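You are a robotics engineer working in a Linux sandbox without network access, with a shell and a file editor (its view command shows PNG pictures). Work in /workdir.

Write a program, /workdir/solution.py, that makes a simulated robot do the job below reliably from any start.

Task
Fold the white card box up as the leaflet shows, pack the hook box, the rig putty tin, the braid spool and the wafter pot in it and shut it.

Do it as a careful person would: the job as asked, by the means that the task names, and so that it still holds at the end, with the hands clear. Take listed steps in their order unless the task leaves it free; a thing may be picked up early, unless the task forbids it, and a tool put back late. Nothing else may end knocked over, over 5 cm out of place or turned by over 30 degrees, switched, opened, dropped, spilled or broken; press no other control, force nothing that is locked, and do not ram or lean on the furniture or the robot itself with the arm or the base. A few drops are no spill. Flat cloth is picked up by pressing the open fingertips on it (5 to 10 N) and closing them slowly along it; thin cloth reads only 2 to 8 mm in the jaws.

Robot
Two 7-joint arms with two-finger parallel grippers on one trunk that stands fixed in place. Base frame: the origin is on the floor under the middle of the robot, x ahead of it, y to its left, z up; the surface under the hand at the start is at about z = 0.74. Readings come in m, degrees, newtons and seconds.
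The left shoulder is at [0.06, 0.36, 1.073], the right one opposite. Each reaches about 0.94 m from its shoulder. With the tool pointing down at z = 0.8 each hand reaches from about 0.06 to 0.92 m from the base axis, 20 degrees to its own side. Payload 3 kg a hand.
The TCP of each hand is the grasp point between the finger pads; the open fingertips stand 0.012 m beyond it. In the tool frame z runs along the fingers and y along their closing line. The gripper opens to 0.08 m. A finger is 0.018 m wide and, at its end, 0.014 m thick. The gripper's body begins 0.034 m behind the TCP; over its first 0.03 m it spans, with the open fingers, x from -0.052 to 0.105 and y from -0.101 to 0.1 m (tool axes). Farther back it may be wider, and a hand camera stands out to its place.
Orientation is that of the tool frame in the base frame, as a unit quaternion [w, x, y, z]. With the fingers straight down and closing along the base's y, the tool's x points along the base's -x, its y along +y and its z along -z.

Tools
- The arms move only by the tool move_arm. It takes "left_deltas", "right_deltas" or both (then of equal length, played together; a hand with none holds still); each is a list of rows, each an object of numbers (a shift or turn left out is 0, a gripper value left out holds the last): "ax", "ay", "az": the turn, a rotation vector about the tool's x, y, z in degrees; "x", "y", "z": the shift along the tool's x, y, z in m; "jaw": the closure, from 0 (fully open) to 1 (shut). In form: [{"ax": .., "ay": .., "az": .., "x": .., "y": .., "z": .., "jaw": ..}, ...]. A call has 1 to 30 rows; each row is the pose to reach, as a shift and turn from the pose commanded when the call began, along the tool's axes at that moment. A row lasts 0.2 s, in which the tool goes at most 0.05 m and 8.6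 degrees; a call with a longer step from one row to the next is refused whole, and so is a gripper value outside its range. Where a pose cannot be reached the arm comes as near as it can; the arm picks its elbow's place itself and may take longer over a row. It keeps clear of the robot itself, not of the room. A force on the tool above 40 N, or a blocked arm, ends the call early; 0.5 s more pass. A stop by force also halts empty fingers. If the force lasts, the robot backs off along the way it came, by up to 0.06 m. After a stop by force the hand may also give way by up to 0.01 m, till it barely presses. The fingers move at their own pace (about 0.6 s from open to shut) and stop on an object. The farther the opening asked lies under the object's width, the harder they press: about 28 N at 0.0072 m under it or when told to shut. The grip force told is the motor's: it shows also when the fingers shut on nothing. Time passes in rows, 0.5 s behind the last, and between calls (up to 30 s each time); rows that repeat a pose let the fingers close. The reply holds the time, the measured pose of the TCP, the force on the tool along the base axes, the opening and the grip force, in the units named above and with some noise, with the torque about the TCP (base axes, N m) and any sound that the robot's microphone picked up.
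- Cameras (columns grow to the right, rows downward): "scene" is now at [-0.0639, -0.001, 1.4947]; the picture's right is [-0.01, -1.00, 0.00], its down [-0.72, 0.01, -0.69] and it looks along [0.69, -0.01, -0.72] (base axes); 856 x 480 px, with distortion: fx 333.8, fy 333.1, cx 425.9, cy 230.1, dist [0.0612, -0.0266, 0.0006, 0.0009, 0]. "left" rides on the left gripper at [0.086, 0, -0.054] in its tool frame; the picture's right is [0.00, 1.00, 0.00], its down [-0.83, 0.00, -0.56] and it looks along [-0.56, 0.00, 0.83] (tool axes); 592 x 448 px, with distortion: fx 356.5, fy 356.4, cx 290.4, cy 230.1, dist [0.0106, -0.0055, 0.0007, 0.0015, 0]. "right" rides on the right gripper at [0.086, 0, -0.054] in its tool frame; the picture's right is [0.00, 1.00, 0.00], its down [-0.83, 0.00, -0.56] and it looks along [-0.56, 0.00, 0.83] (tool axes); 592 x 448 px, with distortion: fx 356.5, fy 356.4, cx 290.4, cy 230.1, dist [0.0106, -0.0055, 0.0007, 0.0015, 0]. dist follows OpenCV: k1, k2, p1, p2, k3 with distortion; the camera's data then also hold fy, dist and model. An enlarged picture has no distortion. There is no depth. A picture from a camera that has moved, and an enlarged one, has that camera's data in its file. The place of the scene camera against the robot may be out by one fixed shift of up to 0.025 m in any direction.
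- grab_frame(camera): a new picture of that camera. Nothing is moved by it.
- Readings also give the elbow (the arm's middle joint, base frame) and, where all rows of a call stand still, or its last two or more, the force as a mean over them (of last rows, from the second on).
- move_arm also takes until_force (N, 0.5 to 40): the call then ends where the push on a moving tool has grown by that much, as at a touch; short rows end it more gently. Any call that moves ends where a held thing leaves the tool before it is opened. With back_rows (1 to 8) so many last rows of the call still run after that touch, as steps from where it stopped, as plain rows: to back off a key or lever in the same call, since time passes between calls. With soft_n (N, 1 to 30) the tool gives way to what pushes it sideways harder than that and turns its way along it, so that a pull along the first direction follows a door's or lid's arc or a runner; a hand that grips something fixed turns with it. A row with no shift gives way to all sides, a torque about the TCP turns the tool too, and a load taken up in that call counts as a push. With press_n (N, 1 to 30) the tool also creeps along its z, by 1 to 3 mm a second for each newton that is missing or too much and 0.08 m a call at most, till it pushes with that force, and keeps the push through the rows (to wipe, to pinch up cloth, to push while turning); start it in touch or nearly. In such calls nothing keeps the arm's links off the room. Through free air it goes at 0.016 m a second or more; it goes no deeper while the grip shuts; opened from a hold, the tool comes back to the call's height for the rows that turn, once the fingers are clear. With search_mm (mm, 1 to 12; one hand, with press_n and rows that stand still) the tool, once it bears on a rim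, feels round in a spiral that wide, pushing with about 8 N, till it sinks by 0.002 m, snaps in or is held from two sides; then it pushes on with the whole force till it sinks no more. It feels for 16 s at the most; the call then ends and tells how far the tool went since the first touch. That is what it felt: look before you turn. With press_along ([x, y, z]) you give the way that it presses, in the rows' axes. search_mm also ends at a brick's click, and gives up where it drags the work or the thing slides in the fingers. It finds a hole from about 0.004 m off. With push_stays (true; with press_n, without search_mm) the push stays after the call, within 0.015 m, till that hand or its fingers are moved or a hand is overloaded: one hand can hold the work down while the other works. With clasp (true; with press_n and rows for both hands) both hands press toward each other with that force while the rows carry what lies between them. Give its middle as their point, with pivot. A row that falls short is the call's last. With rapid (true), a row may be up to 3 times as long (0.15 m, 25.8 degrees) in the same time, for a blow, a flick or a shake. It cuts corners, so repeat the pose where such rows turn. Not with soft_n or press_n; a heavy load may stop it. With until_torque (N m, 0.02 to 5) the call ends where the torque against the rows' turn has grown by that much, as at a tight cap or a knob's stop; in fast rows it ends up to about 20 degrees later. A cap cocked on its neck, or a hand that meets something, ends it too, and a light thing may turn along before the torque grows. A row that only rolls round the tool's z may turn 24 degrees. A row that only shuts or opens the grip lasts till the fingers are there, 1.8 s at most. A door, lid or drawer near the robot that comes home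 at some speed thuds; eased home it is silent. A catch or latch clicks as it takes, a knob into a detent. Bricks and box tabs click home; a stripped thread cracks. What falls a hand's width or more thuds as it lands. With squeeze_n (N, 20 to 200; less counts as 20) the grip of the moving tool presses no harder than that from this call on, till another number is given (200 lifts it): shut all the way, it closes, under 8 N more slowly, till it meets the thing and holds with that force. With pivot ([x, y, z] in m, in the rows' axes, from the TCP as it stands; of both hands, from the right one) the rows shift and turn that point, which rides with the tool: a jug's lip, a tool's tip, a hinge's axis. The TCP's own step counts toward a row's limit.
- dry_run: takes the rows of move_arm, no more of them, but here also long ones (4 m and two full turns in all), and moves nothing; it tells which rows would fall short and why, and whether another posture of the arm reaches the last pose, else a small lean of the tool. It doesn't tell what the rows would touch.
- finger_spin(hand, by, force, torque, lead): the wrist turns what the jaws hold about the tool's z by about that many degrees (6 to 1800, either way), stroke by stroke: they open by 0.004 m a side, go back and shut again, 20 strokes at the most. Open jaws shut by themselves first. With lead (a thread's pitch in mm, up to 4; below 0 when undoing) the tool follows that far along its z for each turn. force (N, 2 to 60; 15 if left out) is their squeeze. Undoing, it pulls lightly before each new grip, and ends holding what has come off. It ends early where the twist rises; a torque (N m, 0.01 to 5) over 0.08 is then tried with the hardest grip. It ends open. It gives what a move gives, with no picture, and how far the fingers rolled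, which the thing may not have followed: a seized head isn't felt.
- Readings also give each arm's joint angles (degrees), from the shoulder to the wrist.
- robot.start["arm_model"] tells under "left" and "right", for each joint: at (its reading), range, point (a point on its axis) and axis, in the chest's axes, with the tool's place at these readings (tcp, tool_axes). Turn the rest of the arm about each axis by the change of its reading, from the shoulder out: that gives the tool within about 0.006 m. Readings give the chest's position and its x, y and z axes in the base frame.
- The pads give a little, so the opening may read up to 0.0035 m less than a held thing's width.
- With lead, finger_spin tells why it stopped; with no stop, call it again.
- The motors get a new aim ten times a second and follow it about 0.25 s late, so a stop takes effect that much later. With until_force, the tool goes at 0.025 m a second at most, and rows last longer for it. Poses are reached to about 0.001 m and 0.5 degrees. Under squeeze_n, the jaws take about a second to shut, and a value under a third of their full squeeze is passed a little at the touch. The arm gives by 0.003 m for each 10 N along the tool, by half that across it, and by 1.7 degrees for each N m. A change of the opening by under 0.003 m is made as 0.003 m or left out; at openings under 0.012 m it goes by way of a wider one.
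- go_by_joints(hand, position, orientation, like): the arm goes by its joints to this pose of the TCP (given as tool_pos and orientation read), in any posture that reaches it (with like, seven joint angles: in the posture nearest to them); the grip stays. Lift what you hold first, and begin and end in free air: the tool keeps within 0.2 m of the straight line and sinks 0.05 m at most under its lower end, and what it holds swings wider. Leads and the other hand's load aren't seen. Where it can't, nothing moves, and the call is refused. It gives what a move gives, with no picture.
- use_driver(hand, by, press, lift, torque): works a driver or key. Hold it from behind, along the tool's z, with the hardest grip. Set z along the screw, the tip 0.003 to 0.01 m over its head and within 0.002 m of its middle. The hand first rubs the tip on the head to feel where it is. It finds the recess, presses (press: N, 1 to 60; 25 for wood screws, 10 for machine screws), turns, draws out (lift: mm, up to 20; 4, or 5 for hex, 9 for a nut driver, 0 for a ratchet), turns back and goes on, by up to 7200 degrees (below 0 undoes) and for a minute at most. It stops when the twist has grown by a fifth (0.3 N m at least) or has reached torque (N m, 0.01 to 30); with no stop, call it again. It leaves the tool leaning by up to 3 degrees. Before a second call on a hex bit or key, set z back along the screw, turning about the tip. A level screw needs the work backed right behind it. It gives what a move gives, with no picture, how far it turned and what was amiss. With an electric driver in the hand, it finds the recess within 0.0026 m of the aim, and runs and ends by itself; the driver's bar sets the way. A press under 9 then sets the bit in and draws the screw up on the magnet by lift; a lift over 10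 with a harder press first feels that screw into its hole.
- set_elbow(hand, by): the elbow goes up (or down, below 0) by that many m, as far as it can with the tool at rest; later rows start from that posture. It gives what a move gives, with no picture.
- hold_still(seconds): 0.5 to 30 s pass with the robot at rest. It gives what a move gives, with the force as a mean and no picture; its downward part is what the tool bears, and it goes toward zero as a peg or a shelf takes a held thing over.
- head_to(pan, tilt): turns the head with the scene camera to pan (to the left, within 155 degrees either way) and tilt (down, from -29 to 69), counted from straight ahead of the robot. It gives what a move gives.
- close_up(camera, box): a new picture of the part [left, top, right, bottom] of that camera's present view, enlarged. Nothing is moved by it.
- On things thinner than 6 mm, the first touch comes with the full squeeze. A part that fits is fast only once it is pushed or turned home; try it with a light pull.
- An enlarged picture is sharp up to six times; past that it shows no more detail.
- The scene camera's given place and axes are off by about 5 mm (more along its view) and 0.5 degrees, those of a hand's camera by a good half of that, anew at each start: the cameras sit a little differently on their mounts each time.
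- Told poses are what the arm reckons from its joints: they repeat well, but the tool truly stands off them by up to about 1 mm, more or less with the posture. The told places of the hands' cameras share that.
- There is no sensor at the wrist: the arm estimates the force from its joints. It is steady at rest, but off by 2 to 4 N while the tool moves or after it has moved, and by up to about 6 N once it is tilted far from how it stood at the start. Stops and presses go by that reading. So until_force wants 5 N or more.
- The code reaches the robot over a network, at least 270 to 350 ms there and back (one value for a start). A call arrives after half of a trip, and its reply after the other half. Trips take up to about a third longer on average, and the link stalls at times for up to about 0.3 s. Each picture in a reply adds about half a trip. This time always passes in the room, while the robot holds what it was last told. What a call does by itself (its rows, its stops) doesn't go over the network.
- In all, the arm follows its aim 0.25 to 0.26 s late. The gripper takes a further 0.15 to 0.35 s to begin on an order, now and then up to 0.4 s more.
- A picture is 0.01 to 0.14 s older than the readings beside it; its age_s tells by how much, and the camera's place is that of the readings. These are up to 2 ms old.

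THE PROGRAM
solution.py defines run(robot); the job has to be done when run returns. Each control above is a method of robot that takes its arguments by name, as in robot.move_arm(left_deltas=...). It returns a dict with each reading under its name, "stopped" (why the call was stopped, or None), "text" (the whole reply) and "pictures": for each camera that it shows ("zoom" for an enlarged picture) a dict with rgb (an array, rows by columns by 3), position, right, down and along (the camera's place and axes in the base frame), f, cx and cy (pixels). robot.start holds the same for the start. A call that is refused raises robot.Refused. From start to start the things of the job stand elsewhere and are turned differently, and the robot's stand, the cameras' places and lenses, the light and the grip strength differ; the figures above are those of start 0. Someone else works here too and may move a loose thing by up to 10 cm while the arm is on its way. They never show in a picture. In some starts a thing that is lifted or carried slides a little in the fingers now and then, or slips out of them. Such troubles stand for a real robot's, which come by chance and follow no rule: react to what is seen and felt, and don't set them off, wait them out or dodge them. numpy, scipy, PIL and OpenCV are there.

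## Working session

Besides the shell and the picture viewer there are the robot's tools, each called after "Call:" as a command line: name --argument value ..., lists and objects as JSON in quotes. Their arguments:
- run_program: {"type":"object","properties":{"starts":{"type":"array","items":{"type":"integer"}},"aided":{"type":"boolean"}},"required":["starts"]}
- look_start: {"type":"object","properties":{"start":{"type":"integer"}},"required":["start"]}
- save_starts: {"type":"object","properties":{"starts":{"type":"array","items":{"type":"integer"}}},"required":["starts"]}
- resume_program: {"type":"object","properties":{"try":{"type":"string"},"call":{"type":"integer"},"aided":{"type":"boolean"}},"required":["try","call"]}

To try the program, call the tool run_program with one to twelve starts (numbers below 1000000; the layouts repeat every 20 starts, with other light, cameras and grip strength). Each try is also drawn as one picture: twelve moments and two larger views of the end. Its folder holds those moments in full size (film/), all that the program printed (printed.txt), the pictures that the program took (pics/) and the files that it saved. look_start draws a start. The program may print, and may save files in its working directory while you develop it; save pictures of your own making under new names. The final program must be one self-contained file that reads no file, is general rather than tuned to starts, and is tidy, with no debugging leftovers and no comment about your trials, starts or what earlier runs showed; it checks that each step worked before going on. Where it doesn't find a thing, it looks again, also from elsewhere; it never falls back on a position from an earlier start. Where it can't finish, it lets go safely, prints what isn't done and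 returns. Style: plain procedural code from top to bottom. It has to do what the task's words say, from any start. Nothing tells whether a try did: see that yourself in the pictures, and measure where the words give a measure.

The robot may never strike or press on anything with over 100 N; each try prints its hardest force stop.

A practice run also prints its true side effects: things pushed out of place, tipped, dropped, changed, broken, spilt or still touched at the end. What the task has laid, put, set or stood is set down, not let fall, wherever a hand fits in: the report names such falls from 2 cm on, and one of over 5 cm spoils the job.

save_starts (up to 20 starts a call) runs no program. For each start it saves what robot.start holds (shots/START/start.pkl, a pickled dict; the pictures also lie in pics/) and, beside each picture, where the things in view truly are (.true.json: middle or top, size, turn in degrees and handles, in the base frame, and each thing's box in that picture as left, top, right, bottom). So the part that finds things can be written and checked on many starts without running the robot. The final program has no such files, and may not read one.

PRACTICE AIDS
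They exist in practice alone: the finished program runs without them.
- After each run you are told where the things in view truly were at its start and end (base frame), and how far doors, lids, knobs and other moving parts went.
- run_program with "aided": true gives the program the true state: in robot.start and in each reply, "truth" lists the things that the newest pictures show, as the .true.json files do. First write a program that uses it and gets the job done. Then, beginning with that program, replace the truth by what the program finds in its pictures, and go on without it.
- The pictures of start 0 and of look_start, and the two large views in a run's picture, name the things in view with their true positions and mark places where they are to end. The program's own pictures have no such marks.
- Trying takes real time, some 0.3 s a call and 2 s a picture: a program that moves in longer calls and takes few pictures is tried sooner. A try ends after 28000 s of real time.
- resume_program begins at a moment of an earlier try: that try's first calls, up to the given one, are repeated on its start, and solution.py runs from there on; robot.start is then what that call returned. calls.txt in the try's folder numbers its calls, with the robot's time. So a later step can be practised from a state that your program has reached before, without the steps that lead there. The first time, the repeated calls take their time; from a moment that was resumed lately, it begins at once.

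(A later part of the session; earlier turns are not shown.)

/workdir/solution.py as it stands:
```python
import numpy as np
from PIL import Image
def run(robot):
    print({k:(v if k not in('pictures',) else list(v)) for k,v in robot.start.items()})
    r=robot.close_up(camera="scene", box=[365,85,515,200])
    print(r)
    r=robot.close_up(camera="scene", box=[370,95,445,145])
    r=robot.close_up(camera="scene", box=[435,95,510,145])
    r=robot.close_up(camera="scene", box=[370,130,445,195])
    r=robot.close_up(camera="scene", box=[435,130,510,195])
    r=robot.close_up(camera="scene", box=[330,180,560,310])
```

View /workdir/runs/002_start0/pics/001_zoom.png

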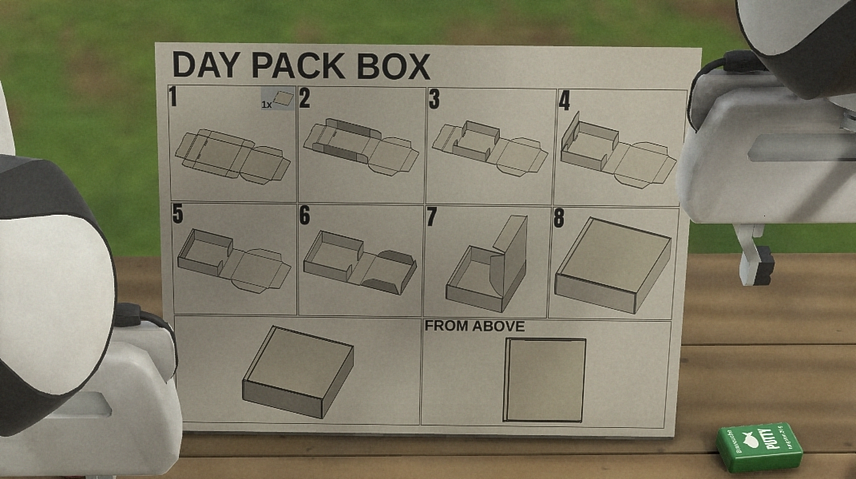

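View /workdir/runs/002_start0/pics/006_zoom.png

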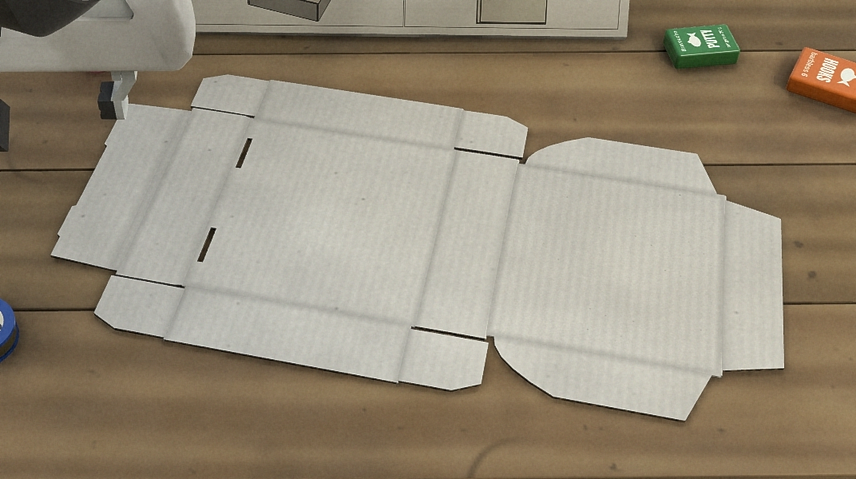

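View /workdir/runs/002_start0/film.png

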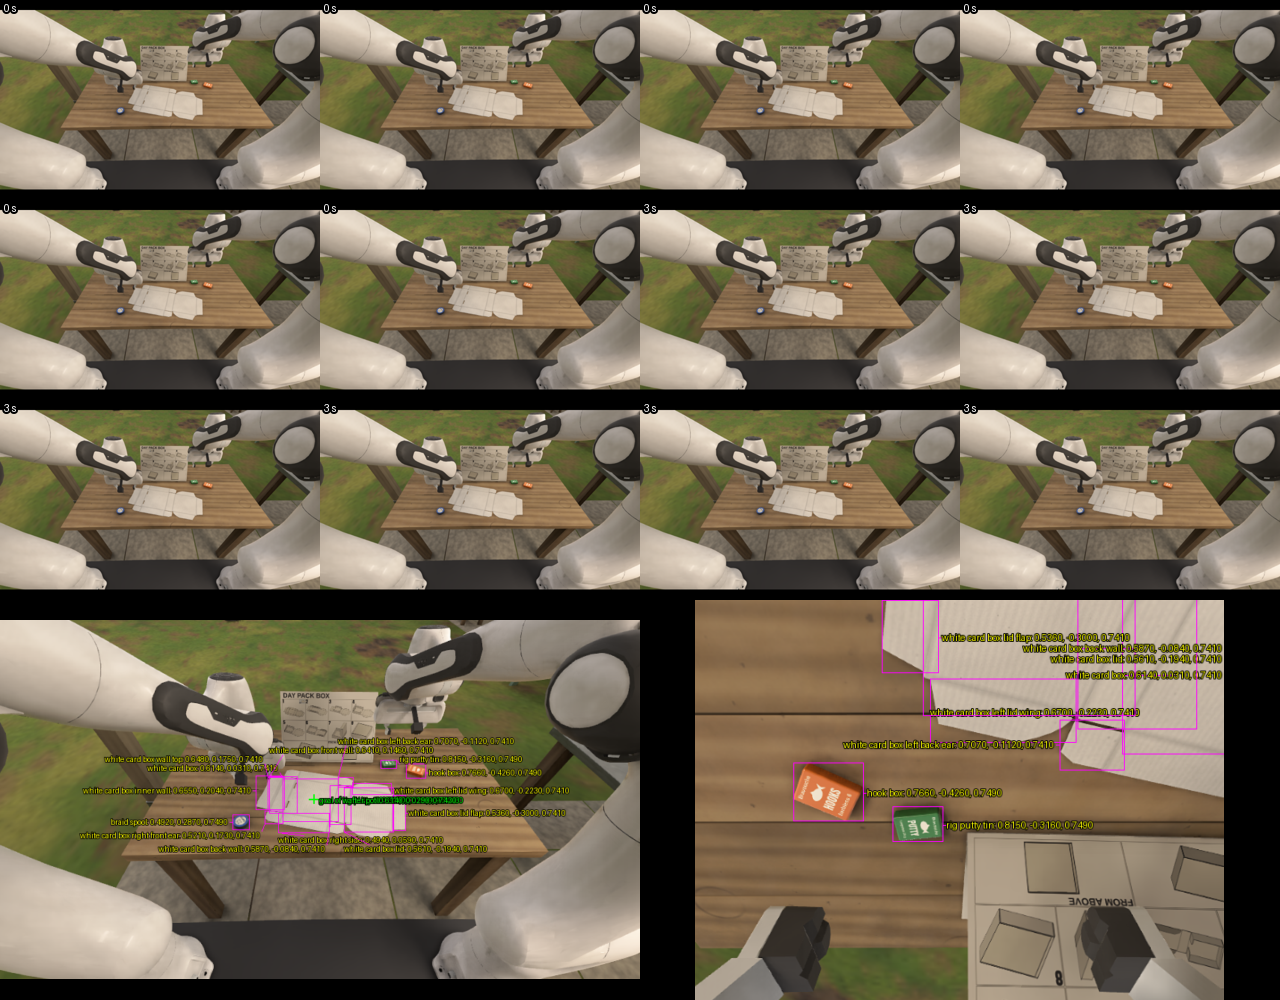

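View /workdir/runs/002_start0/pics/002_zoom.png

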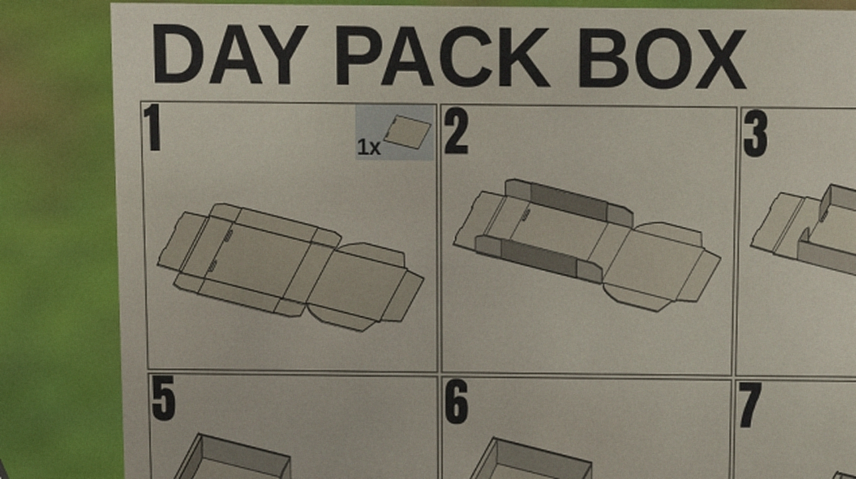

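View /workdir/runs/002_start0/pics/003_zoom.png

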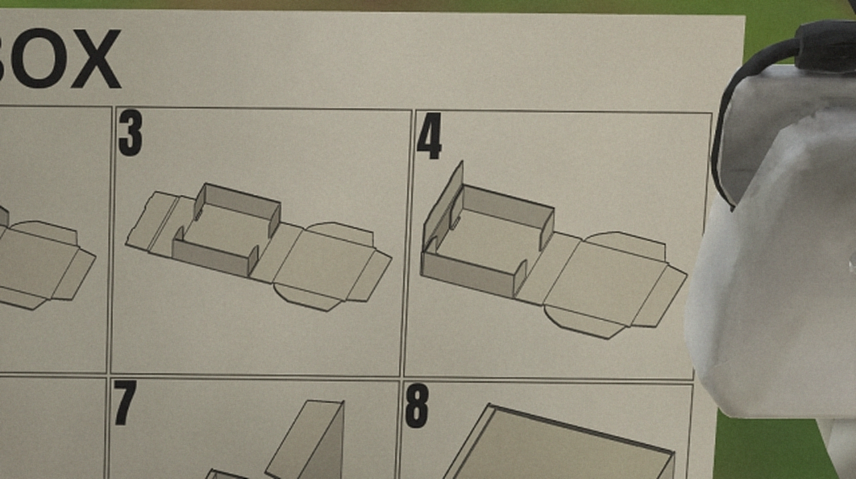

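View /workdir/runs/002_start0/pics/004_zoom.png

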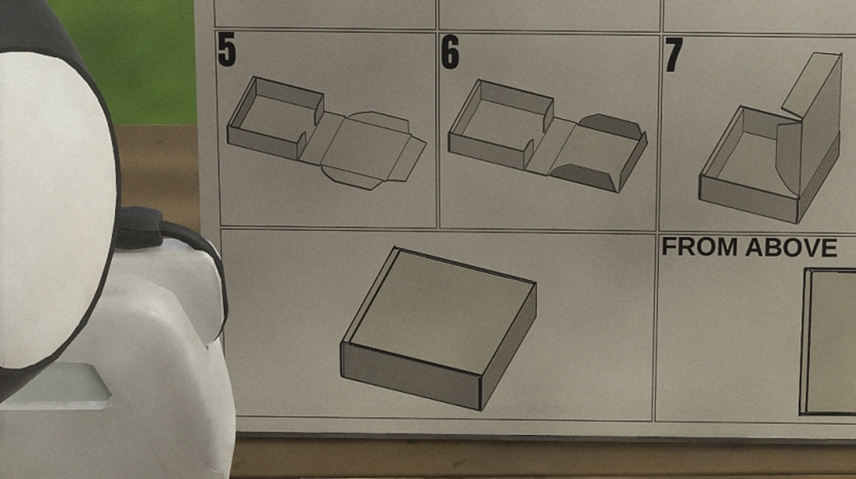

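View /workdir/runs/002_start0/pics/005_zoom.png

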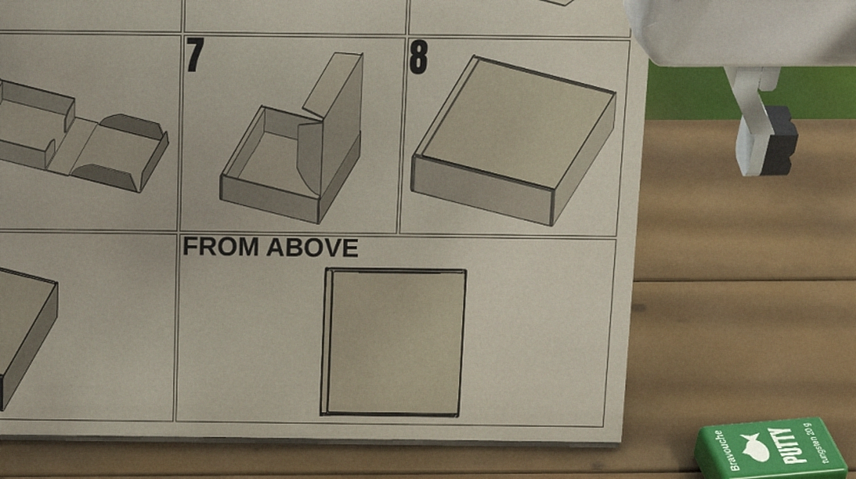

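```bash
cd /workdir; cat > /tmp/a.py <<'E'
import json,glob,pickle
from PIL import Image
import numpy as np
for s in range(20):
    T={}
    for f in glob.glob(f'shots/{s}/pics/*.true.json'):
        for t in json.load(open(f))['things']: T[t['name']]=t
    st=pickle.load(open(f'shots/{s}/start.pkl','rb'))
    print(s, st['left_tool_pos'],st['right_tool_pos'],st['chest position'],st['head pan, tilt'], st['left_opening'])
    for k,t in T.items():
        if 'size' in t: print('   ',k,t.get('centre',t.get('top')),t['size'],t['yaw'])
ims=[Image.open(f'shots/{s}/pics/000_scene.png').crop((150,60,700,380)).resize((440,256)) for s in range(20)]
W=Image.new('RGB',(440*4,256*5))
for i,im in enumerate(ims): W.paste(im,((i%4)*440,(i//4)*256))
W.save('/tmp/all.png')
E
python3 /tmp/a.py
```

```text
0 [0.489, 0.2026, 0.984] [0.64, -0.268, 1.0352] [-0.0001, -0.0001, 1.073] [-0.6, 46.2] 0.08
    white card box [0.614, 0.031, 0.741] [0.193, 0.183, 0.003] 167.0
    hook box [0.766, -0.426, 0.749] [0.05, 0.07, 0.018] 150.0
    white card box inside [0.614, 0.029, 0.743] [0.166, 0.146] 167.0
    rig putty tin [0.815, -0.316, 0.749] [0.04, 0.06, 0.018] 7.0
    braid spool [0.492, 0.287, 0.749] [0.054, 0.054, 0.018] -140.0
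    wafter pot [0.818, 0.241, 0.753] [0.052, 0.052, 0.026] 23.0
1 [0.4981, 0.2101, 1.0093] [0.5005, -0.1801, 1.0785] [0.0001, -0.0001, 1.0729] [-2.9, 48.4] 0.08
    white card box [0.696, 0.026, 0.742] [0.193, 0.183, 0.003] -174.0
    hook box [0.572, -0.419, 0.749] [0.05, 0.07, 0.018] -23.0
    white card box inside [0.696, 0.025, 0.743] [0.166, 0.146] -174.0
    rig putty tin [0.489, -0.194, 0.749] [0.04, 0.06, 0.018] 59.0
    braid spool [0.75, 0.387, 0.749] [0.054, 0.054, 0.018] 116.0
    wafter pot [0.502, 0.24, 0.753] [0.052, 0.052, 0.026] -125.0
2 [0.4953, 0.2025, 1.0758] [0.5242, -0.2406, 1.014] [0.0001, -0.0001, 1.0729] [-6.6, 51.5] 0.0799
    white card box [0.623, 0.054, 0.741] [0.193, 0.183, 0.003] 178.0
    hook box [0.465, -0.356, 0.749] [0.05, 0.07, 0.018] 166.0
    white card box inside [0.622, 0.052, 0.743] [0.166, 0.146] 178.0
    rig putty tin [0.5, -0.457, 0.749] [0.04, 0.06, 0.018] 24.0
    braid spool [0.443, 0.27, 0.749] [0.054, 0.054, 0.018] -53.0
    wafter pot [0.746, 0.395, 0.753] [0.052, 0.052, 0.026] 143.0
3 [0.6024, 0.2928, 0.9743] [0.5534, -0.2632, 1.0321] [-0.0002, -0.0, 1.073] [0.5, 45.7] 0.08
    white card box [0.648, 0.055, 0.741] [0.193, 0.183, 0.003] 163.0
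    hook box [0.794, -0.339, 0.749] [0.05, 0.07, 0.018] 177.0
    white card box inside [0.647, 0.054, 0.743] [0.166, 0.146] 163.0
    rig putty tin [0.557, -0.474, 0.749] [0.04, 0.06, 0.018] 77.0
    braid spool [0.52, 0.324, 0.749] [0.054, 0.054, 0.018] -85.0
    wafter pot [0.712, 0.434, 0.753] [0.052, 0.052, 0.026] 1.0
4 [0.5466, 0.1091, 1.0205] [0.5475, -0.3008, 0.9798] [-0.0, 0.0001, 1.0729] [-4.8, 46.2] 0.0799
    white card box [0.563, -0.162, 0.741] [0.193, 0.183, 0.003] 1.0
    hook box [0.651, -0.429, 0.749] [0.05, 0.07, 0.018] -10.0
    white card box inside [0.563, -0.16, 0.743] [0.166, 0.146] 1.0
    rig putty tin [0.507, -0.491, 0.749] [0.04, 0.06, 0.018] -117.0
    braid spool [0.824, 0.278, 0.749] [0.054, 0.054, 0.018] -41.0
    wafter pot [0.517, 0.285, 0.753] [0.052, 0.052, 0.026] -91.0
5 [0.5008, 0.1752, 1.0795] [0.5168, -0.2721, 0.9787] [0.0002, 0.0001, 1.0728] [-7.1, 47.8] 0.08
    white card box [0.642, 0.044, 0.741] [0.193, 0.183, 0.003] 164.0
    hook box [0.667, -0.408, 0.749] [0.05, 0.07, 0.018] 20.0
    white card box inside [0.641, 0.043, 0.743] [0.166, 0.146] 164.0
    rig putty tin [0.561, -0.377, 0.749] [0.04, 0.06, 0.018] 86.0
    braid spool [0.89, 0.35, 0.749] [0.054, 0.054, 0.018] -157.0
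    wafter pot [0.805, 0.261, 0.753] [0.052, 0.052, 0.026] 115.0
6 [0.4878, 0.2347, 1.0443] [0.6522, -0.1978, 1.0469] [0.0, 0.0, 1.073] [2.2, 50.9] 0.0799
    white card box [0.541, 0.063, 0.741] [0.193, 0.183, 0.003] -156.0
    hook box [0.447, -0.396, 0.749] [0.05, 0.07, 0.018] 125.0
    white card box inside [0.542, 0.061, 0.743] [0.166, 0.146] -156.0
    rig putty tin [0.685, -0.381, 0.749] [0.04, 0.06, 0.018] -8.0
    braid spool [0.733, 0.217, 0.749] [0.054, 0.054, 0.018] 134.0
    wafter pot [0.712, 0.464, 0.753] [0.052, 0.052, 0.026] 116.0
    leaflet [0.891, -0.102, 0.873] [0.42, 0.193, 0.265] -92.0
7 [0.5669, 0.2062, 1.0482] [0.4573, -0.2864, 1.0153] [-0.0001, -0.0002, 1.073] [-1.9, 42.5] 0.0799
    white card box [0.71, -0.056, 0.741] [0.193, 0.183, 0.003] 175.0
    hook box [0.894, -0.478, 0.749] [0.05, 0.07, 0.018] -29.0
    white card box inside [0.71, -0.057, 0.743] [0.166, 0.146] 175.0
    rig putty tin [0.696, -0.529, 0.749] [0.04, 0.06, 0.018] -94.0
    braid spool [0.693, 0.208, 0.749] [0.054, 0.054, 0.018] 33.0
    wafter pot [0.696, 0.353, 0.753] [0.052, 0.052, 0.026] -48.0
8 [0.5372, 0.2729, 1.0266] [0.6413, -0.1505, 0.9785] [-0.0001, 0.0002, 1.0729] [3.9, 46.6] 0.0801
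    white card box [0.594, 0.0, 0.741] [0.193, 0.183, 0.003] -8.0
    hook box [0.751, -0.383, 0.749] [0.05, 0.07, 0.018] 79.0
    white card box inside [0.594, 0.001, 0.743] [0.166, 0.146] -8.0
    rig putty tin [0.692, -0.268, 0.749] [0.04, 0.06, 0.018] -52.0
    braid spool [0.523, 0.506, 0.749] [0.054, 0.054, 0.018] 17.0
    wafter pot [0.636, 0.476, 0.753] [0.052, 0.052, 0.026] 78.0
9 [0.5145, 0.1406, 1.0738] [0.5943, -0.3552, 0.9737] [-0.0001, -0.0, 1.073] [-10.5, 47.2] 0.08
    white card box [0.596, -0.036, 0.741] [0.193, 0.183, 0.003] 151.0
    hook box [0.716, -0.547, 0.749] [0.05, 0.07, 0.018] 22.0
    white card box inside [0.595, -0.037, 0.743] [0.166, 0.146] 151.0
    rig putty tin [0.512, -0.583, 0.749] [0.04, 0.06, 0.018] 49.0
    braid spool [0.791, 0.28, 0.749] [0.054, 0.054, 0.018] -81.0
    wafter pot [0.511, 0.22, 0.753] [0.052, 0.052, 0.026] -55.0
10 [0.5386, 0.1328, 1.0368] [0.5907, -0.3254, 1.0389] [-0.0002, -0.0, 1.0731] [-8.4, 49.2] 0.0799
    white card box [0.558, -0.105, 0.741] [0.193, 0.183, 0.003] -177.0
    hook box [0.434, -0.446, 0.749] [0.05, 0.07, 0.018] -9.0
    white card box inside [0.558, -0.107, 0.743] [0.166, 0.146] -177.0
    rig putty tin [0.701, -0.541, 0.749] [0.04, 0.06, 0.018] -156.0
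    braid spool [0.478, 0.182, 0.749] [0.054, 0.054, 0.018] -112.0
    wafter pot [0.736, 0.302, 0.753] [0.052, 0.052, 0.026] -78.0
11 [0.583, 0.1336, 0.9986] [0.5091, -0.3179, 1.0582] [-0.0001, 0.0001, 1.0732] [-15.3, 45.1] 0.08
    white card box [0.64, -0.091, 0.741] [0.193, 0.183, 0.003] 177.0
    hook box [0.59, -0.614, 0.749] [0.05, 0.07, 0.018] -90.0
    white card box inside [0.64, -0.093, 0.743] [0.166, 0.146] 177.0
    rig putty tin [0.781, -0.571, 0.749] [0.04, 0.06, 0.018] 81.0
    braid spool [0.811, 0.128, 0.749] [0.054, 0.054, 0.018] -74.0
    wafter pot [0.709, 0.212, 0.753] [0.052, 0.052, 0.026] -2.0
12 [0.5096, 0.1544, 1.0003] [0.5526, -0.3762, 1.0151] [0.0002, 0.0, 1.0729] [-0.9, 49.3] 0.0799
    white card box [0.58, -0.074, 0.741] [0.193, 0.183, 0.003] 20.0
    hook box [0.708, -0.48, 0.749] [0.05, 0.07, 0.018] 38.0
    white card box inside [0.58, -0.072, 0.743] [0.166, 0.146] 20.0
    rig putty tin [0.682, -0.371, 0.749] [0.04, 0.06, 0.018] -154.0
    braid spool [0.609, 0.371, 0.749] [0.054, 0.054, 0.018] 72.0
    wafter pot [0.678, 0.254, 0.753] [0.052, 0.052, 0.026] -179.0
13 [0.5472, 0.1158, 1.0788] [0.6192, -0.2653, 1.0563] [0.0002, -0.0001, 1.0729] [-6.1, 46.3] 0.08
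    white card box [0.563, -0.065, 0.741] [0.193, 0.183, 0.003] -156.0
    hook box [0.464, -0.297, 0.749] [0.05, 0.07, 0.018] 154.0
    white card box inside [0.563, -0.066, 0.743] [0.166, 0.146] -156.0
    rig putty tin [0.821, -0.458, 0.749] [0.04, 0.06, 0.018] -109.0
    braid spool [0.735, 0.207, 0.749] [0.054, 0.054, 0.018] 156.0
    wafter pot [0.579, 0.294, 0.753] [0.052, 0.052, 0.026] 160.0
14 [0.5632, 0.1629, 1.0623] [0.4521, -0.2474, 1.042] [0.0, 0.0002, 1.073] [-4.9, 46.9] 0.08
    white card box [0.675, 0.026, 0.741] [0.193, 0.183, 0.003] -166.0
    hook box [0.733, -0.436, 0.749] [0.05, 0.07, 0.018] -46.0
    white card box inside [0.675, 0.024, 0.743] [0.166, 0.146] -166.0
    rig putty tin [0.613, -0.476, 0.749] [0.04, 0.06, 0.018] 104.0
    braid spool [0.757, 0.359, 0.749] [0.054, 0.054, 0.018] 12.0
    wafter pot [0.572, 0.282, 0.753] [0.052, 0.052, 0.026] 105.0
15 [0.5178, 0.2499, 1.0213] [0.494, -0.2042, 1.0661] [-0.0001, -0.0001, 1.073] [-5.5, 44.0] 0.0799
    white card box [0.666, 0.019, 0.741] [0.193, 0.183, 0.003] 156.0
    hook box [0.76, -0.453, 0.749] [0.05, 0.07, 0.018] 46.0
    white card box inside [0.665, 0.017, 0.743] [0.166, 0.146] 156.0
    rig putty tin [0.537, -0.412, 0.749] [0.04, 0.06, 0.018] -135.0
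    braid spool [0.7, 0.292, 0.749] [0.054, 0.054, 0.018] 28.0
    wafter pot [0.869, 0.335, 0.753] [0.052, 0.052, 0.026] 56.0
16 [0.4828, 0.0461, 0.9882] [0.4532, -0.3992, 1.0388] [-0.0002, -0.0, 1.0731] [-11.8, 46.1] 0.0801
    white card box [0.523, -0.208, 0.741] [0.193, 0.183, 0.003] -5.0
    hook box [0.757, -0.577, 0.749] [0.05, 0.07, 0.018] -162.0
    white card box inside [0.523, -0.206, 0.743] [0.166, 0.146] -5.0
    rig putty tin [0.667, -0.593, 0.749] [0.04, 0.06, 0.018] 2.0
    braid spool [0.593, 0.272, 0.749] [0.054, 0.054, 0.018] -84.0
    wafter pot [0.745, 0.114, 0.753] [0.052, 0.052, 0.026] -108.0
17 [0.4611, 0.2347, 1.0541] [0.5877, -0.1875, 1.0291] [-0.0002, -0.0, 1.0729] [2.4, 48.9] 0.0799
    white card box [0.642, 0.086, 0.741] [0.193, 0.183, 0.003] 161.0
    hook box [0.466, -0.32, 0.749] [0.05, 0.07, 0.018] 60.0
    white card box inside [0.641, 0.084, 0.743] [0.166, 0.146] 161.0
    rig putty tin [0.751, -0.331, 0.749] [0.04, 0.06, 0.018] 68.0
    braid spool [0.709, 0.403, 0.749] [0.054, 0.054, 0.018] -24.0
    wafter pot [0.515, 0.373, 0.753] [0.052, 0.052, 0.026] 59.0
18 [0.5231, 0.1641, 1.0394] [0.5281, -0.2327, 1.0618] [-0.0, -0.0003, 1.073] [-3.4, 44.7] 0.08
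    white card box [0.677, -0.033, 0.741] [0.193, 0.183, 0.003] -170.0
    hook box [0.813, -0.474, 0.749] [0.05, 0.07, 0.018] 27.0
    white card box inside [0.677, -0.035, 0.743] [0.166, 0.146] -170.0
    rig putty tin [0.568, -0.466, 0.749] [0.04, 0.06, 0.018] 156.0
    braid spool [0.727, 0.249, 0.749] [0.054, 0.054, 0.018] -146.0
    wafter pot [0.614, 0.319, 0.753] [0.052, 0.052, 0.026] 170.0
19 [0.5173, 0.1744, 1.0356] [0.4904, -0.2291, 1.0044] [-0.0, 0.0001, 1.0731] [-8.5, 50.0] 0.08
    white card box [0.538, 0.025, 0.741] [0.193, 0.183, 0.003] -165.0
    hook box [0.689, -0.404, 0.749] [0.05, 0.07, 0.018] -169.0
    white card box inside [0.538, 0.023, 0.743] [0.166, 0.146] -165.0
    rig putty tin [0.439, -0.487, 0.749] [0.04, 0.06, 0.018] 128.0
    braid spool [0.431, 0.361, 0.749] [0.054, 0.054, 0.018] 59.0
    wafter pot [0.608, 0.317, 0.753] [0.052, 0.052, 0.026] 63.0
```

View /tmp/all.png

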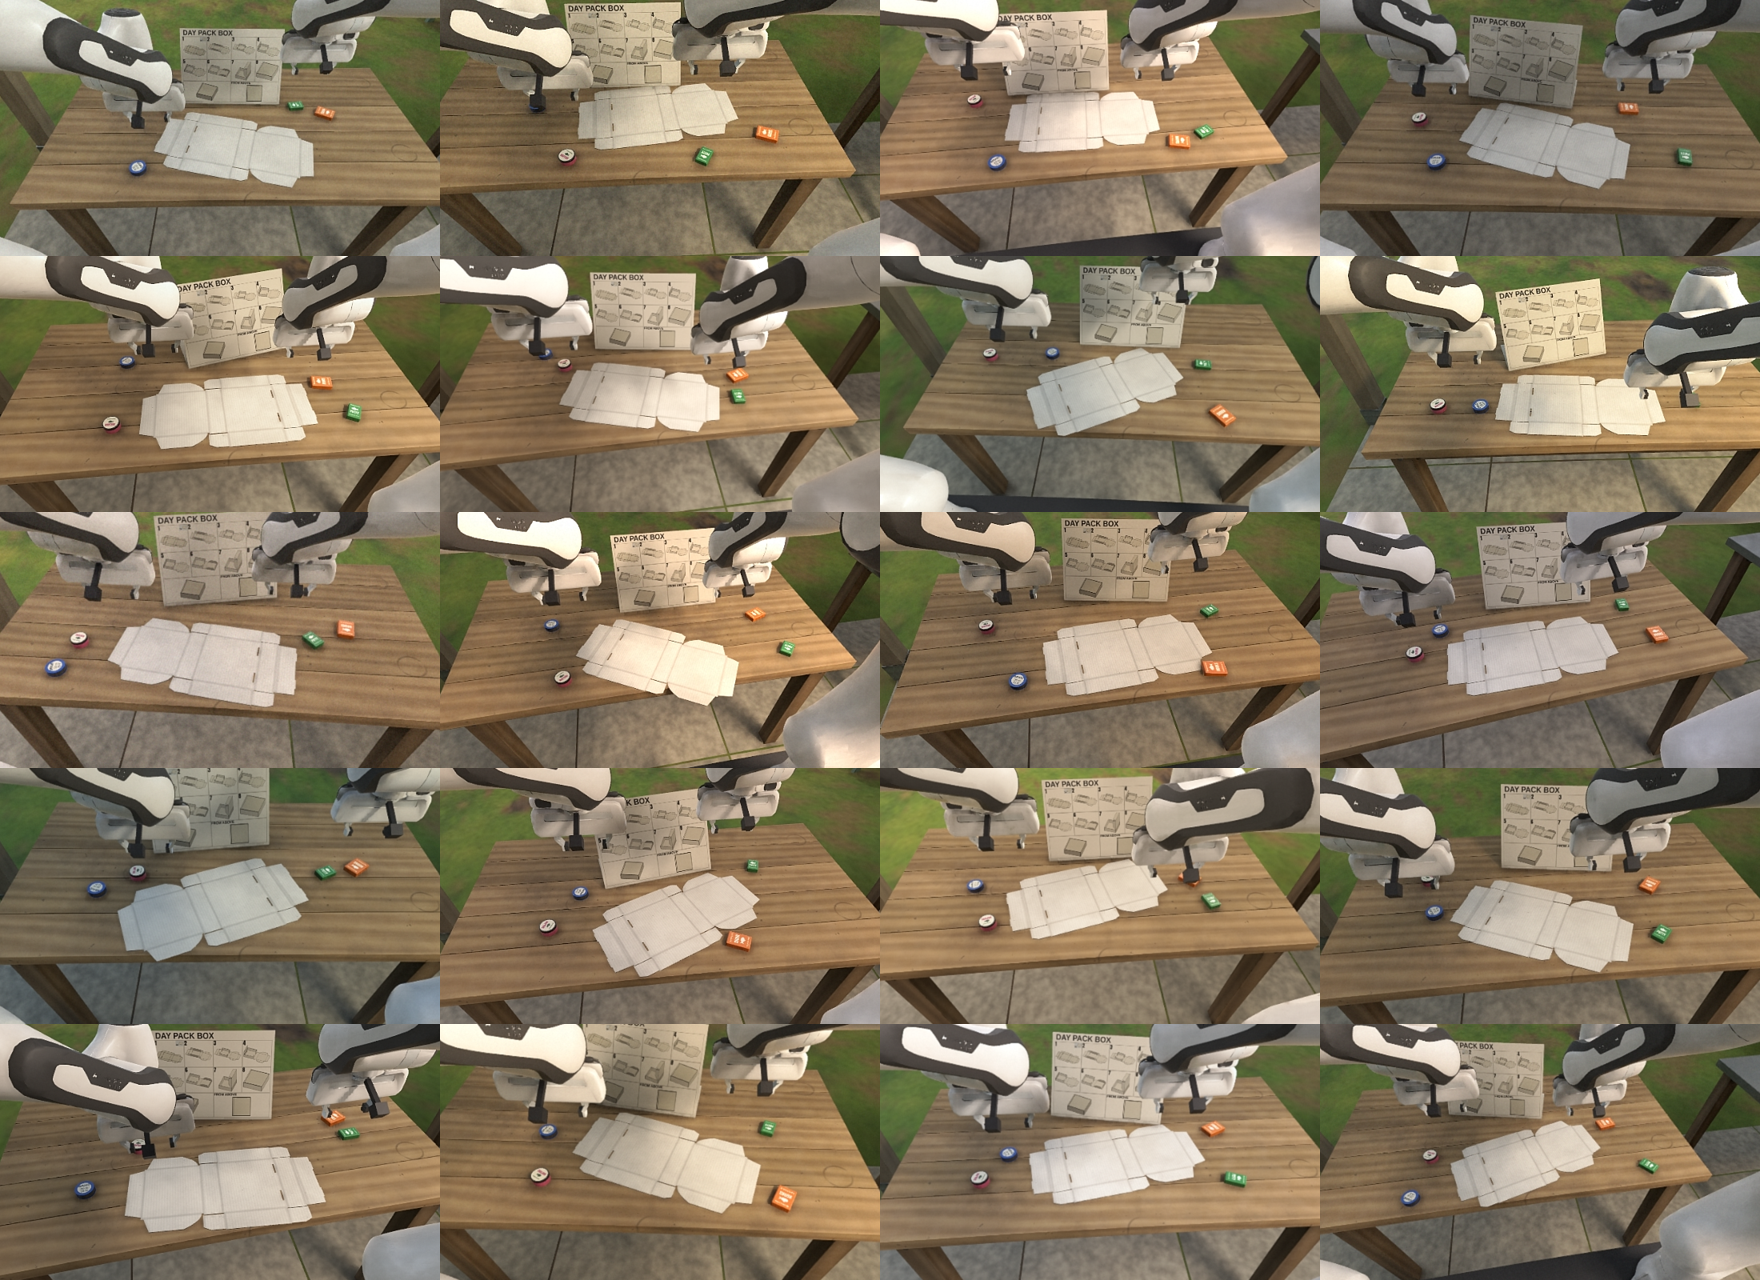

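```bash
cd /workdir; cat > /tmp/a.py <<'E'
import json,glob,pickle
import numpy as np
from collections import defaultdict
D=defaultdict(lambda:defaultdict(list))
for s in range(20):
    T={}
    for f in glob.glob(f'shots/{s}/pics/*.true.json'):
        for t in json.load(open(f))['things']: T[t['name']]=t
    b=T['white card box']; a=np.radians(b['yaw']); c=np.array(b['centre'])
    R=np.array([[np.cos(a),-np.sin(a),0],[np.sin(a),np.cos(a),0],[0,0,1]])
    for k,t in T.items():
        if 'pivot' in t:
            for key in('centre','pivot'): D[k][key].append(R.T@(np.array(t[key])-c))
            D[k]['axis'].append(R.T@np.array(t['axis']))
            if 'handles' in t: D[k]['h'].append(R.T@(np.array(t['handles'][0])-c))
            D[k]['now'].append([t['now']]+t['shut_open'])
        elif 'card' not in k and k not in('hook box','rig putty tin','braid spool','wafter pot'): print(s,t)
np.set_printoptions(precision=4,suppress=True)
for k in sorted(D):
    print(k,len(D[k]['axis']))
    for key,v in D[k].items(): print('    ',key,np.mean(v,0), np.std(v,0) if key=='now' else '')
E
python3 /tmp/a.py
```

```text
6 {'name': 'leaflet', 'centre': [0.891, -0.102, 0.873], 'size': [0.42, 0.193, 0.265], 'yaw': -92.0, 'tilt': 0, 'foot_top_z': [0.74, 1.005], 'box': [-12, 313, 217, 461]}
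white card box back wall 14
     centre [ 0.0001  0.1183 -0.0001] 
     pivot [0.0002 0.0915 0.    ] 
     axis [1.0005 0.0005 0.    ] 
     now [ 0. 90.  0.] [0. 0. 0.]
white card box front wall 19
     centre [ 0.0002 -0.1184  0.    ] 
     pivot [ 0.0002 -0.0915 -0.0001] 
     axis [-1.0004 -0.      0.    ] 
     now [ 0. 90.  0.] [0. 0. 0.]
white card box inner wall 17
     centre [ 0.0004 -0.1775  0.    ] 
     pivot [ 0.0001 -0.1514  0.    ] 
     axis [-1.0011 -0.0009  0.    ] 
     h [ 0.0003 -0.1956  0.    ] 
     now [ 0. 90.  0.] [0. 0. 0.]
white card box left back ear 8
     centre [-0.1229  0.1174  0.    ] 
     pivot [-0.1234  0.088   0.    ] 
     axis [ 0.9997 -0.0002  0.    ] 
     h [-0.1122  0.14    0.    ] 
     now [ 0. 90.  0.] [0. 0. 0.]
white card box left front ear 12
     centre [-0.1228 -0.1176 -0.0001] 
     pivot [-0.1235 -0.0882 -0.0001] 
     axis [-1.0011 -0.0002  0.    ] 
     h [-0.1124 -0.1403 -0.0001] 
     now [ 0. 90.  0.] [0. 0. 0.]
white card box left lid wing 13
     centre [-0.1125  0.2347  0.    ] 
     pivot [-0.0918  0.2313  0.    ] 
     axis [0.0001 1.     0.    ] 
     h [-0.1287  0.2471  0.    ] 
     now [ 0. 90.  0.] [0. 0. 0.]
white card box left side 3
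     centre [-0.1233  0.0004  0.    ] 
     pivot [-0.0966 -0.      0.    ] 
     axis [0.002  0.9993 0.    ] 
     now [ 0. 90.  0.] [0. 0. 0.]
white card box lid 20
     centre [-0.      0.2313 -0.0001] 
     pivot [ 0.0002  0.1446 -0.0001] 
     axis [1.0006 0.0004 0.    ] 
     now [ 0. 90.  0.] [0. 0. 0.]
white card box lid flap 17
     centre [-0.0002  0.3397  0.    ] 
     pivot [-0.0002  0.3175  0.    ] 
     axis [1.0002 0.0011 0.    ] 
     h [-0.0003  0.3545  0.    ] 
     now [ 0. 90.  0.] [0. 0. 0.]
white card box right back ear 12
     centre [0.1231 0.1177 0.    ] 
     pivot [0.1239 0.0884 0.    ] 
     axis [1.0005 0.0013 0.    ] 
     h [0.1189 0.1403 0.    ] 
     now [ 0. 90.  0.] [0. 0. 0.]
white card box right front ear 17
     centre [ 0.1231 -0.1175 -0.0001] 
     pivot [ 0.1239 -0.0881  0.    ] 
     axis [-1.0004  0.0001  0.    ] 
     h [ 0.1188 -0.1402 -0.0001] 
     now [ 0. 90.  0.] [0. 0. 0.]
white card box right lid wing 18
     centre [ 0.1129  0.2347 -0.0001] 
     pivot [ 0.092   0.2314 -0.0001] 
     axis [ 0.0008 -1.0008  0.    ] 
     h [ 0.1291  0.2471 -0.0001] 
     now [ 0. 90.  0.] [0. 0. 0.]
white card box right side 12
     centre [ 0.1233 -0.0001  0.    ] 
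     pivot [ 0.0965 -0.0001  0.    ] 
     axis [-0.0011 -1.0009  0.    ] 
     now [ 0. 90.  0.] [0. 0. 0.]
white card box wall top 17
     centre [ 0.0001 -0.1483  0.    ] 
     pivot [ 0.0003 -0.1445  0.    ] 
     axis [-1.0011 -0.0009  0.    ] 
     now [ 0. 90.  0.] [0. 0. 0.]
```

```bash
mkdir -p /workdir/dev; cd /workdir/dev; cat > lib.py <<'E'
import numpy as np, cv2
from scipy.spatial.transform import Rotation as Rot, Slerp
np.set_printoptions(precision=4,suppress=True,linewidth=160)
S={}
def q2R(q): return Rot.from_quat([q[1],q[2],q[3],q[0]]).as_matrix()
def R2q(R):
    q=Rot.from_matrix(R).as_quat(); return [float(q[3]),float(q[0]),float(q[1]),float(q[2])]
def rot(axis,deg): 
    a=np.array(axis,float); return Rot.from_rotvec(a/np.linalg.norm(a)*np.radians(deg)).as_matrix()
DOWN=np.diag([-1.,1,-1])
def meas(r,h): return np.array(r[h+'_tool_pos']),q2R(r[h+'_orientation'])
def init(robot):
    S['robot']=robot; S['r']=robot.start
    if 'left_tool_pos' not in robot.start: S['r']=robot.hold_still(seconds=0.5)
    for h in('left','right'): S[h]=meas(S['r'],h)
    S['truth']={}
    note(robot.start)
def note(r):
    for t in r.get('truth',[]): S['truth'][t['name'].replace('white card box ','')]=t
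def angles(r):
    return ' '.join(f"{''.join(w[0] for w in t['name'].split()[3:]) if len(t['name'].split())>4 else t['name'].split()[3]}={t['now']:.0f}" for t in r.get('truth',[]) if 'now' in t)
def dense(start,way,step=0.03,turn=7):
    out=[];p0,R0=start
    for w in way:
        p,R=np.array(w[0],float),w[1]; j=w[2] if len(w)>2 else None
        rv=Rot.from_matrix(R0.T@R).as_rotvec()
        n=max(1,int(np.ceil(max(np.linalg.norm(p-p0)/step,np.degrees(np.linalg.norm(rv))/turn)-1e-6)))
        for k in range(1,n+1): out.append((p0+(p-p0)*k/n,R0@Rot.from_rotvec(rv*k/n).as_matrix(),j))
        p0,R0=p,R
    return out
def rows(h,seq):
    p0,R0=S[h]; out=[]
    for p,R,j in seq:
        d=R0.T@(p-p0); a=np.degrees(Rot.from_matrix(R0.T@R).as_rotvec())
        row=dict(x=float(d[0]),y=float(d[1]),z=float(d[2]),ax=float(a[0]),ay=float(a[1]),az=float(a[2]))
        if j is not None: row['jaw']=float(j)
        out.append(row)
    return out
def move(left=None,right=None,step=0.03,turn=7,**kw):
    seqs={h:dense(S[h],w,step,turn) for h,w in(('left',left),('right',right)) if w}
    n=max(len(s) for s in seqs.values())
    for s in seqs.values(): s+= [s[-1]]*(n-len(s))
    for i in range(0,n,30):
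        r=S['robot'].move_arm(**{h+'_deltas':rows(h,s[i:i+30]) for h,s in seqs.items()},**kw)
        S['r']=r; note(r)
        for h,s in seqs.items():
            S[h]=s[i:i+30][-1][:2]
            if r['stopped'] or 'press_n' in kw or 'soft_n' in kw: S[h]=meas(r,h)
        if r['stopped']:
            print('STOP',r['stopped']); break
    return r
def snap(cam):
    r=S['robot'].grab_frame(camera=cam); note(r); return r
def show(tag,r=None):
    r=r or S['r']
    print(tag,'t=%.0f'%r['time'],*[f"{h[0]}:{np.array(r[h+'_tool_pos'])} F{np.round(r[h+'_wrist_force'],1)} o{r[h+'_opening']}" for h in('left','right')],angles(r))
E
cat > mk.sh <<'E'
#!/bin/bash
cd /workdir/dev; cat "$@" > ../solution.py; python3 -c "import ast;ast.parse(open('/workdir/solution.py').read())"
E
chmod +x mk.sh
cat > e1.py <<'E'
def run(robot):
    init(robot)
    b=S['truth']['white card box']; c=np.array(b['centre']); B=rot([0,0,1],b['yaw'])
    # camera straight down
    Rc=DOWN@rot([0,1,0],34)
    def cam_at(p,R): return p-R@np.array([0.086,0,-0.054])
    r=move(left=[(cam_at(c+B@[0,-0.04,0]+[0,0,0.36],Rc),Rc)],right=[((0.55,-0.45,1.1),DOWN)])
    print(r['text']); print(r.keys(), list(r['pictures']))
    snap('left')
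    for box in([0,0,296,224],[296,0,592,224],[0,150,296,374],[296,150,592,374]): robot.close_up(camera='left',box=box)
    r=move(left=[((0.5,0.4,1.1),DOWN)],right=[(cam_at(c+B@[0,0.22,0]+[0,0,0.33],Rc),Rc)])
    snap('right')
    for box in([0,0,296,224],[296,0,592,224],[0,150,296,374],[296,150,592,374]): robot.close_up(camera='right',box=box)
E
./mk.sh lib.py e1.py
```

```text
(no output)
```

Call:
run_program --starts '[0]' --aided true

```text
start 0: the program ran to its end; ended at 11 s after 12 calls; force stops 0; side effects: none; picture: runs/003_start0/film.png
truly, at the start (base frame, m): white card box middle [0.614, 0.031, 0.741], turned 167.0 degrees; hook box middle [0.766, -0.426, 0.749], turned 150.0 degrees; white card box inside top [0.614, 0.029, 0.743], turned 167.0 degrees; rig putty tin middle [0.815, -0.316, 0.749], turned 7.0 degrees; braid spool middle [0.492, 0.287, 0.749], turned -140.0 degrees; wafter pot middle [0.818, 0.241, 0.753], turned 23.0 degrees; white card box right front ear middle [0.521, 0.173, 0.741], turned to -0.0 degrees (shut 90.0, open 0.0); white card box right side middle [0.494, 0.059, 0.741], turned to 0.0 degrees (shut 90.0, open 0.0); white card box wall top middle [0.648, 0.175, 0.741], turned to -0.0 degrees (shut 90.0, open 0.0); white card box front wall middle [0.641, 0.146, 0.741], turned to -0.0 degrees (shut 90.0, open 0.0); white card box inner wall middle [0.655, 0.204, 0.741], turned to -0.0 degrees (shut 90.0, open 0.0); white card box left lid wing middle [0.67, -0.223, 0.741], turned to 0.0 degrees (shut 90.0, open 0.0); white card box lid middle [0.561, -0.194, 0.741], turned to 0.0 degrees (shut 90.0, open 0.0); white card box lid flap middle [0.536, -0.3, 0.741], turned to 0.0 degrees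 (shut 90.0, open 0.0); white card box left back ear middle [0.707, -0.112, 0.741], turned to 0.0 degrees (shut 90.0, open 0.0); white card box back wall middle [0.587, -0.084, 0.741], turned to -0.0 degrees (shut 90.0, open 0.0)
truly, at the end (base frame, m): white card box middle [0.614, 0.031, 0.741], turned 167.0 degrees; hook box middle [0.766, -0.426, 0.749], turned 150.0 degrees; white card box inside top [0.614, 0.029, 0.743], turned 167.0 degrees; rig putty tin middle [0.815, -0.316, 0.749], turned 7.0 degrees; braid spool middle [0.492, 0.287, 0.749], turned -140.0 degrees; wafter pot middle [0.818, 0.241, 0.753], turned 23.0 degrees; white card box lid middle [0.561, -0.194, 0.741], turned to 0.0 degrees (shut 90.0, open 0.0); white card box left lid wing middle [0.67, -0.223, 0.741], turned to 0.0 degrees (shut 90.0, open 0.0); white card box back wall middle [0.587, -0.084, 0.741], turned to -0.0 degrees (shut 90.0, open 0.0); white card box left back ear middle [0.707, -0.112, 0.741], turned to 0.0 degrees (shut 90.0, open 0.0); white card box lid flap middle [0.536, -0.3, 0.741], turned to 0.0 degrees (shut 90.0, open 0.0); white card box right lid wing middle [0.45, -0.172, 0.741], turned to 0.0 degrees (shut 90.0, open 0.0); white card box right back ear middle [0.467, -0.055, 0.741], turned to 0.0 degrees (shut 90.0, open 0.0); white card box left side middle [0.734, 0.003, 0.741], turned to 0.0 degrees (shut 90.0, open 0.0); white card box right side middle [0.494, 0.059, 0.741], turned to 0.0 degrees (shut 90.0, open 0.0); leaflet middle [0.936, -0.044, 0.873], turned -92.0 degrees
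truly, parts that move: white card box right front ear turns from 90 (shut) to 0 (open) degrees: -0 at the start, -0 to -0 on the way, -0 at the end; white card box right side turns from 90 (shut) to 0 (open) degrees: 0 at the start, 0 to 0 on the way, 0 at the end; white card box wall top turns from 90 (shut) to 0 (open) degrees: -0 at the start, -0 to -0 on the way, -0 at the end; white card box front wall turns from 90 (shut) to 0 (open) degrees: -0 at the start, -0 to -0 on the way, -0 at the end; white card box inner wall turns from 90 (shut) to 0 (open) degrees: -0 at the start, -0 to -0 on the way, -0 at the end; white card box left lid wing turns from 90 (shut) to 0 (open) degrees: 0 at the start, 0 to 0 on the way, 0 at the end; white card box lid turns from 90 (shut) to 0 (open) degrees: 0 at the start, 0 to 0 on the way, 0 at the end; white card box lid flap turns from 90 (shut) to 0 (open) degrees: 0 at the start, 0 to 0 on the way, 0 at the end
time: 2.7
left_tool_pos: [0.663, 0.0699, 1.0081]
left_orientation: [-0.291, 0.0, 0.957, 0.001]
left_wrist_force: [0.4, 0.3, 0.8]
left_ft_torque: [-0.1, -0.13, -0.07]
left_opening: 0.08
left_gripper_force: 0.0
left_joint angles: [18.0, 57.0, 8.6, 38.3, 6.8, 115.9, 26.0]
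left_elbow: [0.351, 0.2531, 1.176]
right_tool_pos: [0.5498, -0.4499, 1.1003]
right_orientation: [0.0, 0.0, 1.0, 0.0]
right_wrist_force: [1.7, -0.2, -1.1]
right_ft_torque: [0.03, 0.3, 0.23]
right_opening: 0.08
right_gripper_force: 0.0
right_joint angles: [-4.3, -9.8, -5.8, 125.3, -1.1, 64.4, -9.6]
right_elbow: [0.0861, -0.37, 1.3981]
left joints allow a turn about the tool's z of: [240.0, -100.0]
right joints allow a turn about the tool's z of: [130.0, -200.0]
chest position: [-0.0, -0.0001, 1.073]
chest axes: [[1.0, -0.0001, -0.0001], [0.0001, 1.0, 0.0], [0.0001, 0.0, 1.0]]
head pan, tilt: [-0.6, 46.2]
dict_keys(['stopped', 'text', 'time', 'left_tool_pos', 'left_orientation', 'left_wrist_force', 'left_ft_torque', 'left_opening', 'left_gripper_force', 'left_joint angles', 'left_elbow', 'right_tool_pos', 'right_orientation', 'right_wrist_force', 'right_ft_torque', 'right_opening', 'right_gripper_force', 'right_joint angles', 'right_elbow', "left joints allow a turn about the tool's z of", "right joints allow a turn about the tool's z of", 'chest position', 'chest axes', 'head pan, tilt', 'truth', 'pictures']) []
```

```bash
cd /workdir; ls runs/003_start0/pics | grep png; cat > dev/mont.py <<'E'
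import sys
from PIL import Image, ImageDraw
# usage: mont.py out cols width files...
out,cols,w=sys.argv[1],int(sys.argv[2]),int(sys.argv[3]); fs=sys.argv[4:]
ims=[Image.open(f).convert('RGB') for f in fs]
ims=[im.resize((w,int(im.height*w/im.width)),Image.LANCZOS) for im in ims]
h=max(i.height for i in ims); n=(len(ims)+cols-1)//cols
W=Image.new('RGB',(w*cols,h*n))
for i,im in enumerate(ims):
    ImageDraw.Draw(im).text((3,3),fs[i].split('/')[-1][:-4],fill=(255,255,0))
    W.paste(im,((i%cols)*w,(i//cols)*h))
W.save(out)
E
python3 dev/mont.py /tmp/m.png 2 592 runs/003_start0/pics/{002_left,008_right}.png
```

```text
000_left.png
000_right.png
000_scene.png
002_left.png
003_zoom.png
004_zoom.png
005_zoom.png
006_zoom.png
009_right.png
010_zoom.png
011_zoom.png
012_zoom.png
013_zoom.pngTraceback (most recent call last):
  File "/workdir/dev/mont.py", line 5, in <module>
    ims=[Image.open(f).convert('RGB') for f in fs]
         ~~~~~~~~~~^^^
    fp = builtins.open(filename, "rb")
FileNotFoundError: [Errno 2] No such file or directory: 'runs/003_start0/pics/008_right.png'
```

View /tmp/m.png

```text
The path /tmp/m.png does not exist. Please provide a valid path.
```

```bash
cd /workdir; cat > dev/ortho.py <<'E'
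import json,cv2,numpy as np
def load(f):
    c=json.load(open(f[:-4]+'.json')); c['rgb']=cv2.imread(f)[:,:,::-1]; return c
def proj(c,P):
    d=P-np.array(c['position']); z=d@np.array(c['along']); x=d@np.array(c['right'])/z; y=d@np.array(c['down'])/z
    if 'dist' in c:
        k1,k2,p1,p2,k3=c['dist']; r2=x*x+y*y; g=1+k1*r2+k2*r2*r2+k3*r2**3
        x,y=x*g+2*p1*x*y+p2*(r2+2*x*x),y*g+p1*(r2+2*y*y)+2*p2*x*y
    return np.stack([c['f']*x+c['cx'],c.get('fy',c['f'])*y+c['cy']],-1)
E
cat > /tmp/a.py <<'E'
import sys; sys.path.insert(0,'/workdir/dev')
from ortho import *
c0=np.array([0.614,0.031,0.743]); a=np.radians(167)
ex=np.array([np.cos(a),np.sin(a),0]); ey=np.array([-np.sin(a),np.cos(a),0])
for name,fs,(v0,v1) in(('A',['003','004','005','006'],(-0.22,0.16)),('B',['010','011','012','013'],(0.06,0.38))):
    s=4000
    V,U=np.meshgrid(np.arange(v0,v1,1/s),np.arange(-0.16,0.16,1/s))
    P=c0+U[...,None]*ex+V[...,None]*ey
    out=np.zeros(U.shape+(3,),np.uint8)
    for f in fs:
        c=load(f'runs/003_start0/pics/{f}_zoom.png'); uv=proj(c,P).astype(np.float32)
        im=cv2.remap(c['rgb'],uv[...,0],uv[...,1],cv2.INTER_LINEAR)
        ok=(uv[...,0]>1)&(uv[...,0]<c['rgb'].shape[1]-2)&(uv[...,1]>1)&(uv[...,1]<c['rgb'].shape[0]-2)
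        out[ok]=im[ok]
    out=out[:,:,::-1].copy()
    for v in np.arange(np.ceil(v0*50)/50,v1,0.02):
        x=int(round((v-v0)*s)); cv2.putText(out,'%d'%round(v*1000),(x+2,12),0,0.4,(0,255,255))
        for u in np.arange(-0.16,0.16,0.02): cv2.drawMarker(out,(x,int(round((u+0.16)*s))),(0,0,255),0,7)
    for u in np.arange(-0.14,0.16,0.02): cv2.putText(out,'%d'%round(u*1000),(2,int((u+0.16)*s)),0,0.4,(0,255,255))
    cv2.imwrite(f'/tmp/o{name}.png',out)
E
python3 /tmp/a.py
```

```text
(no output)
```

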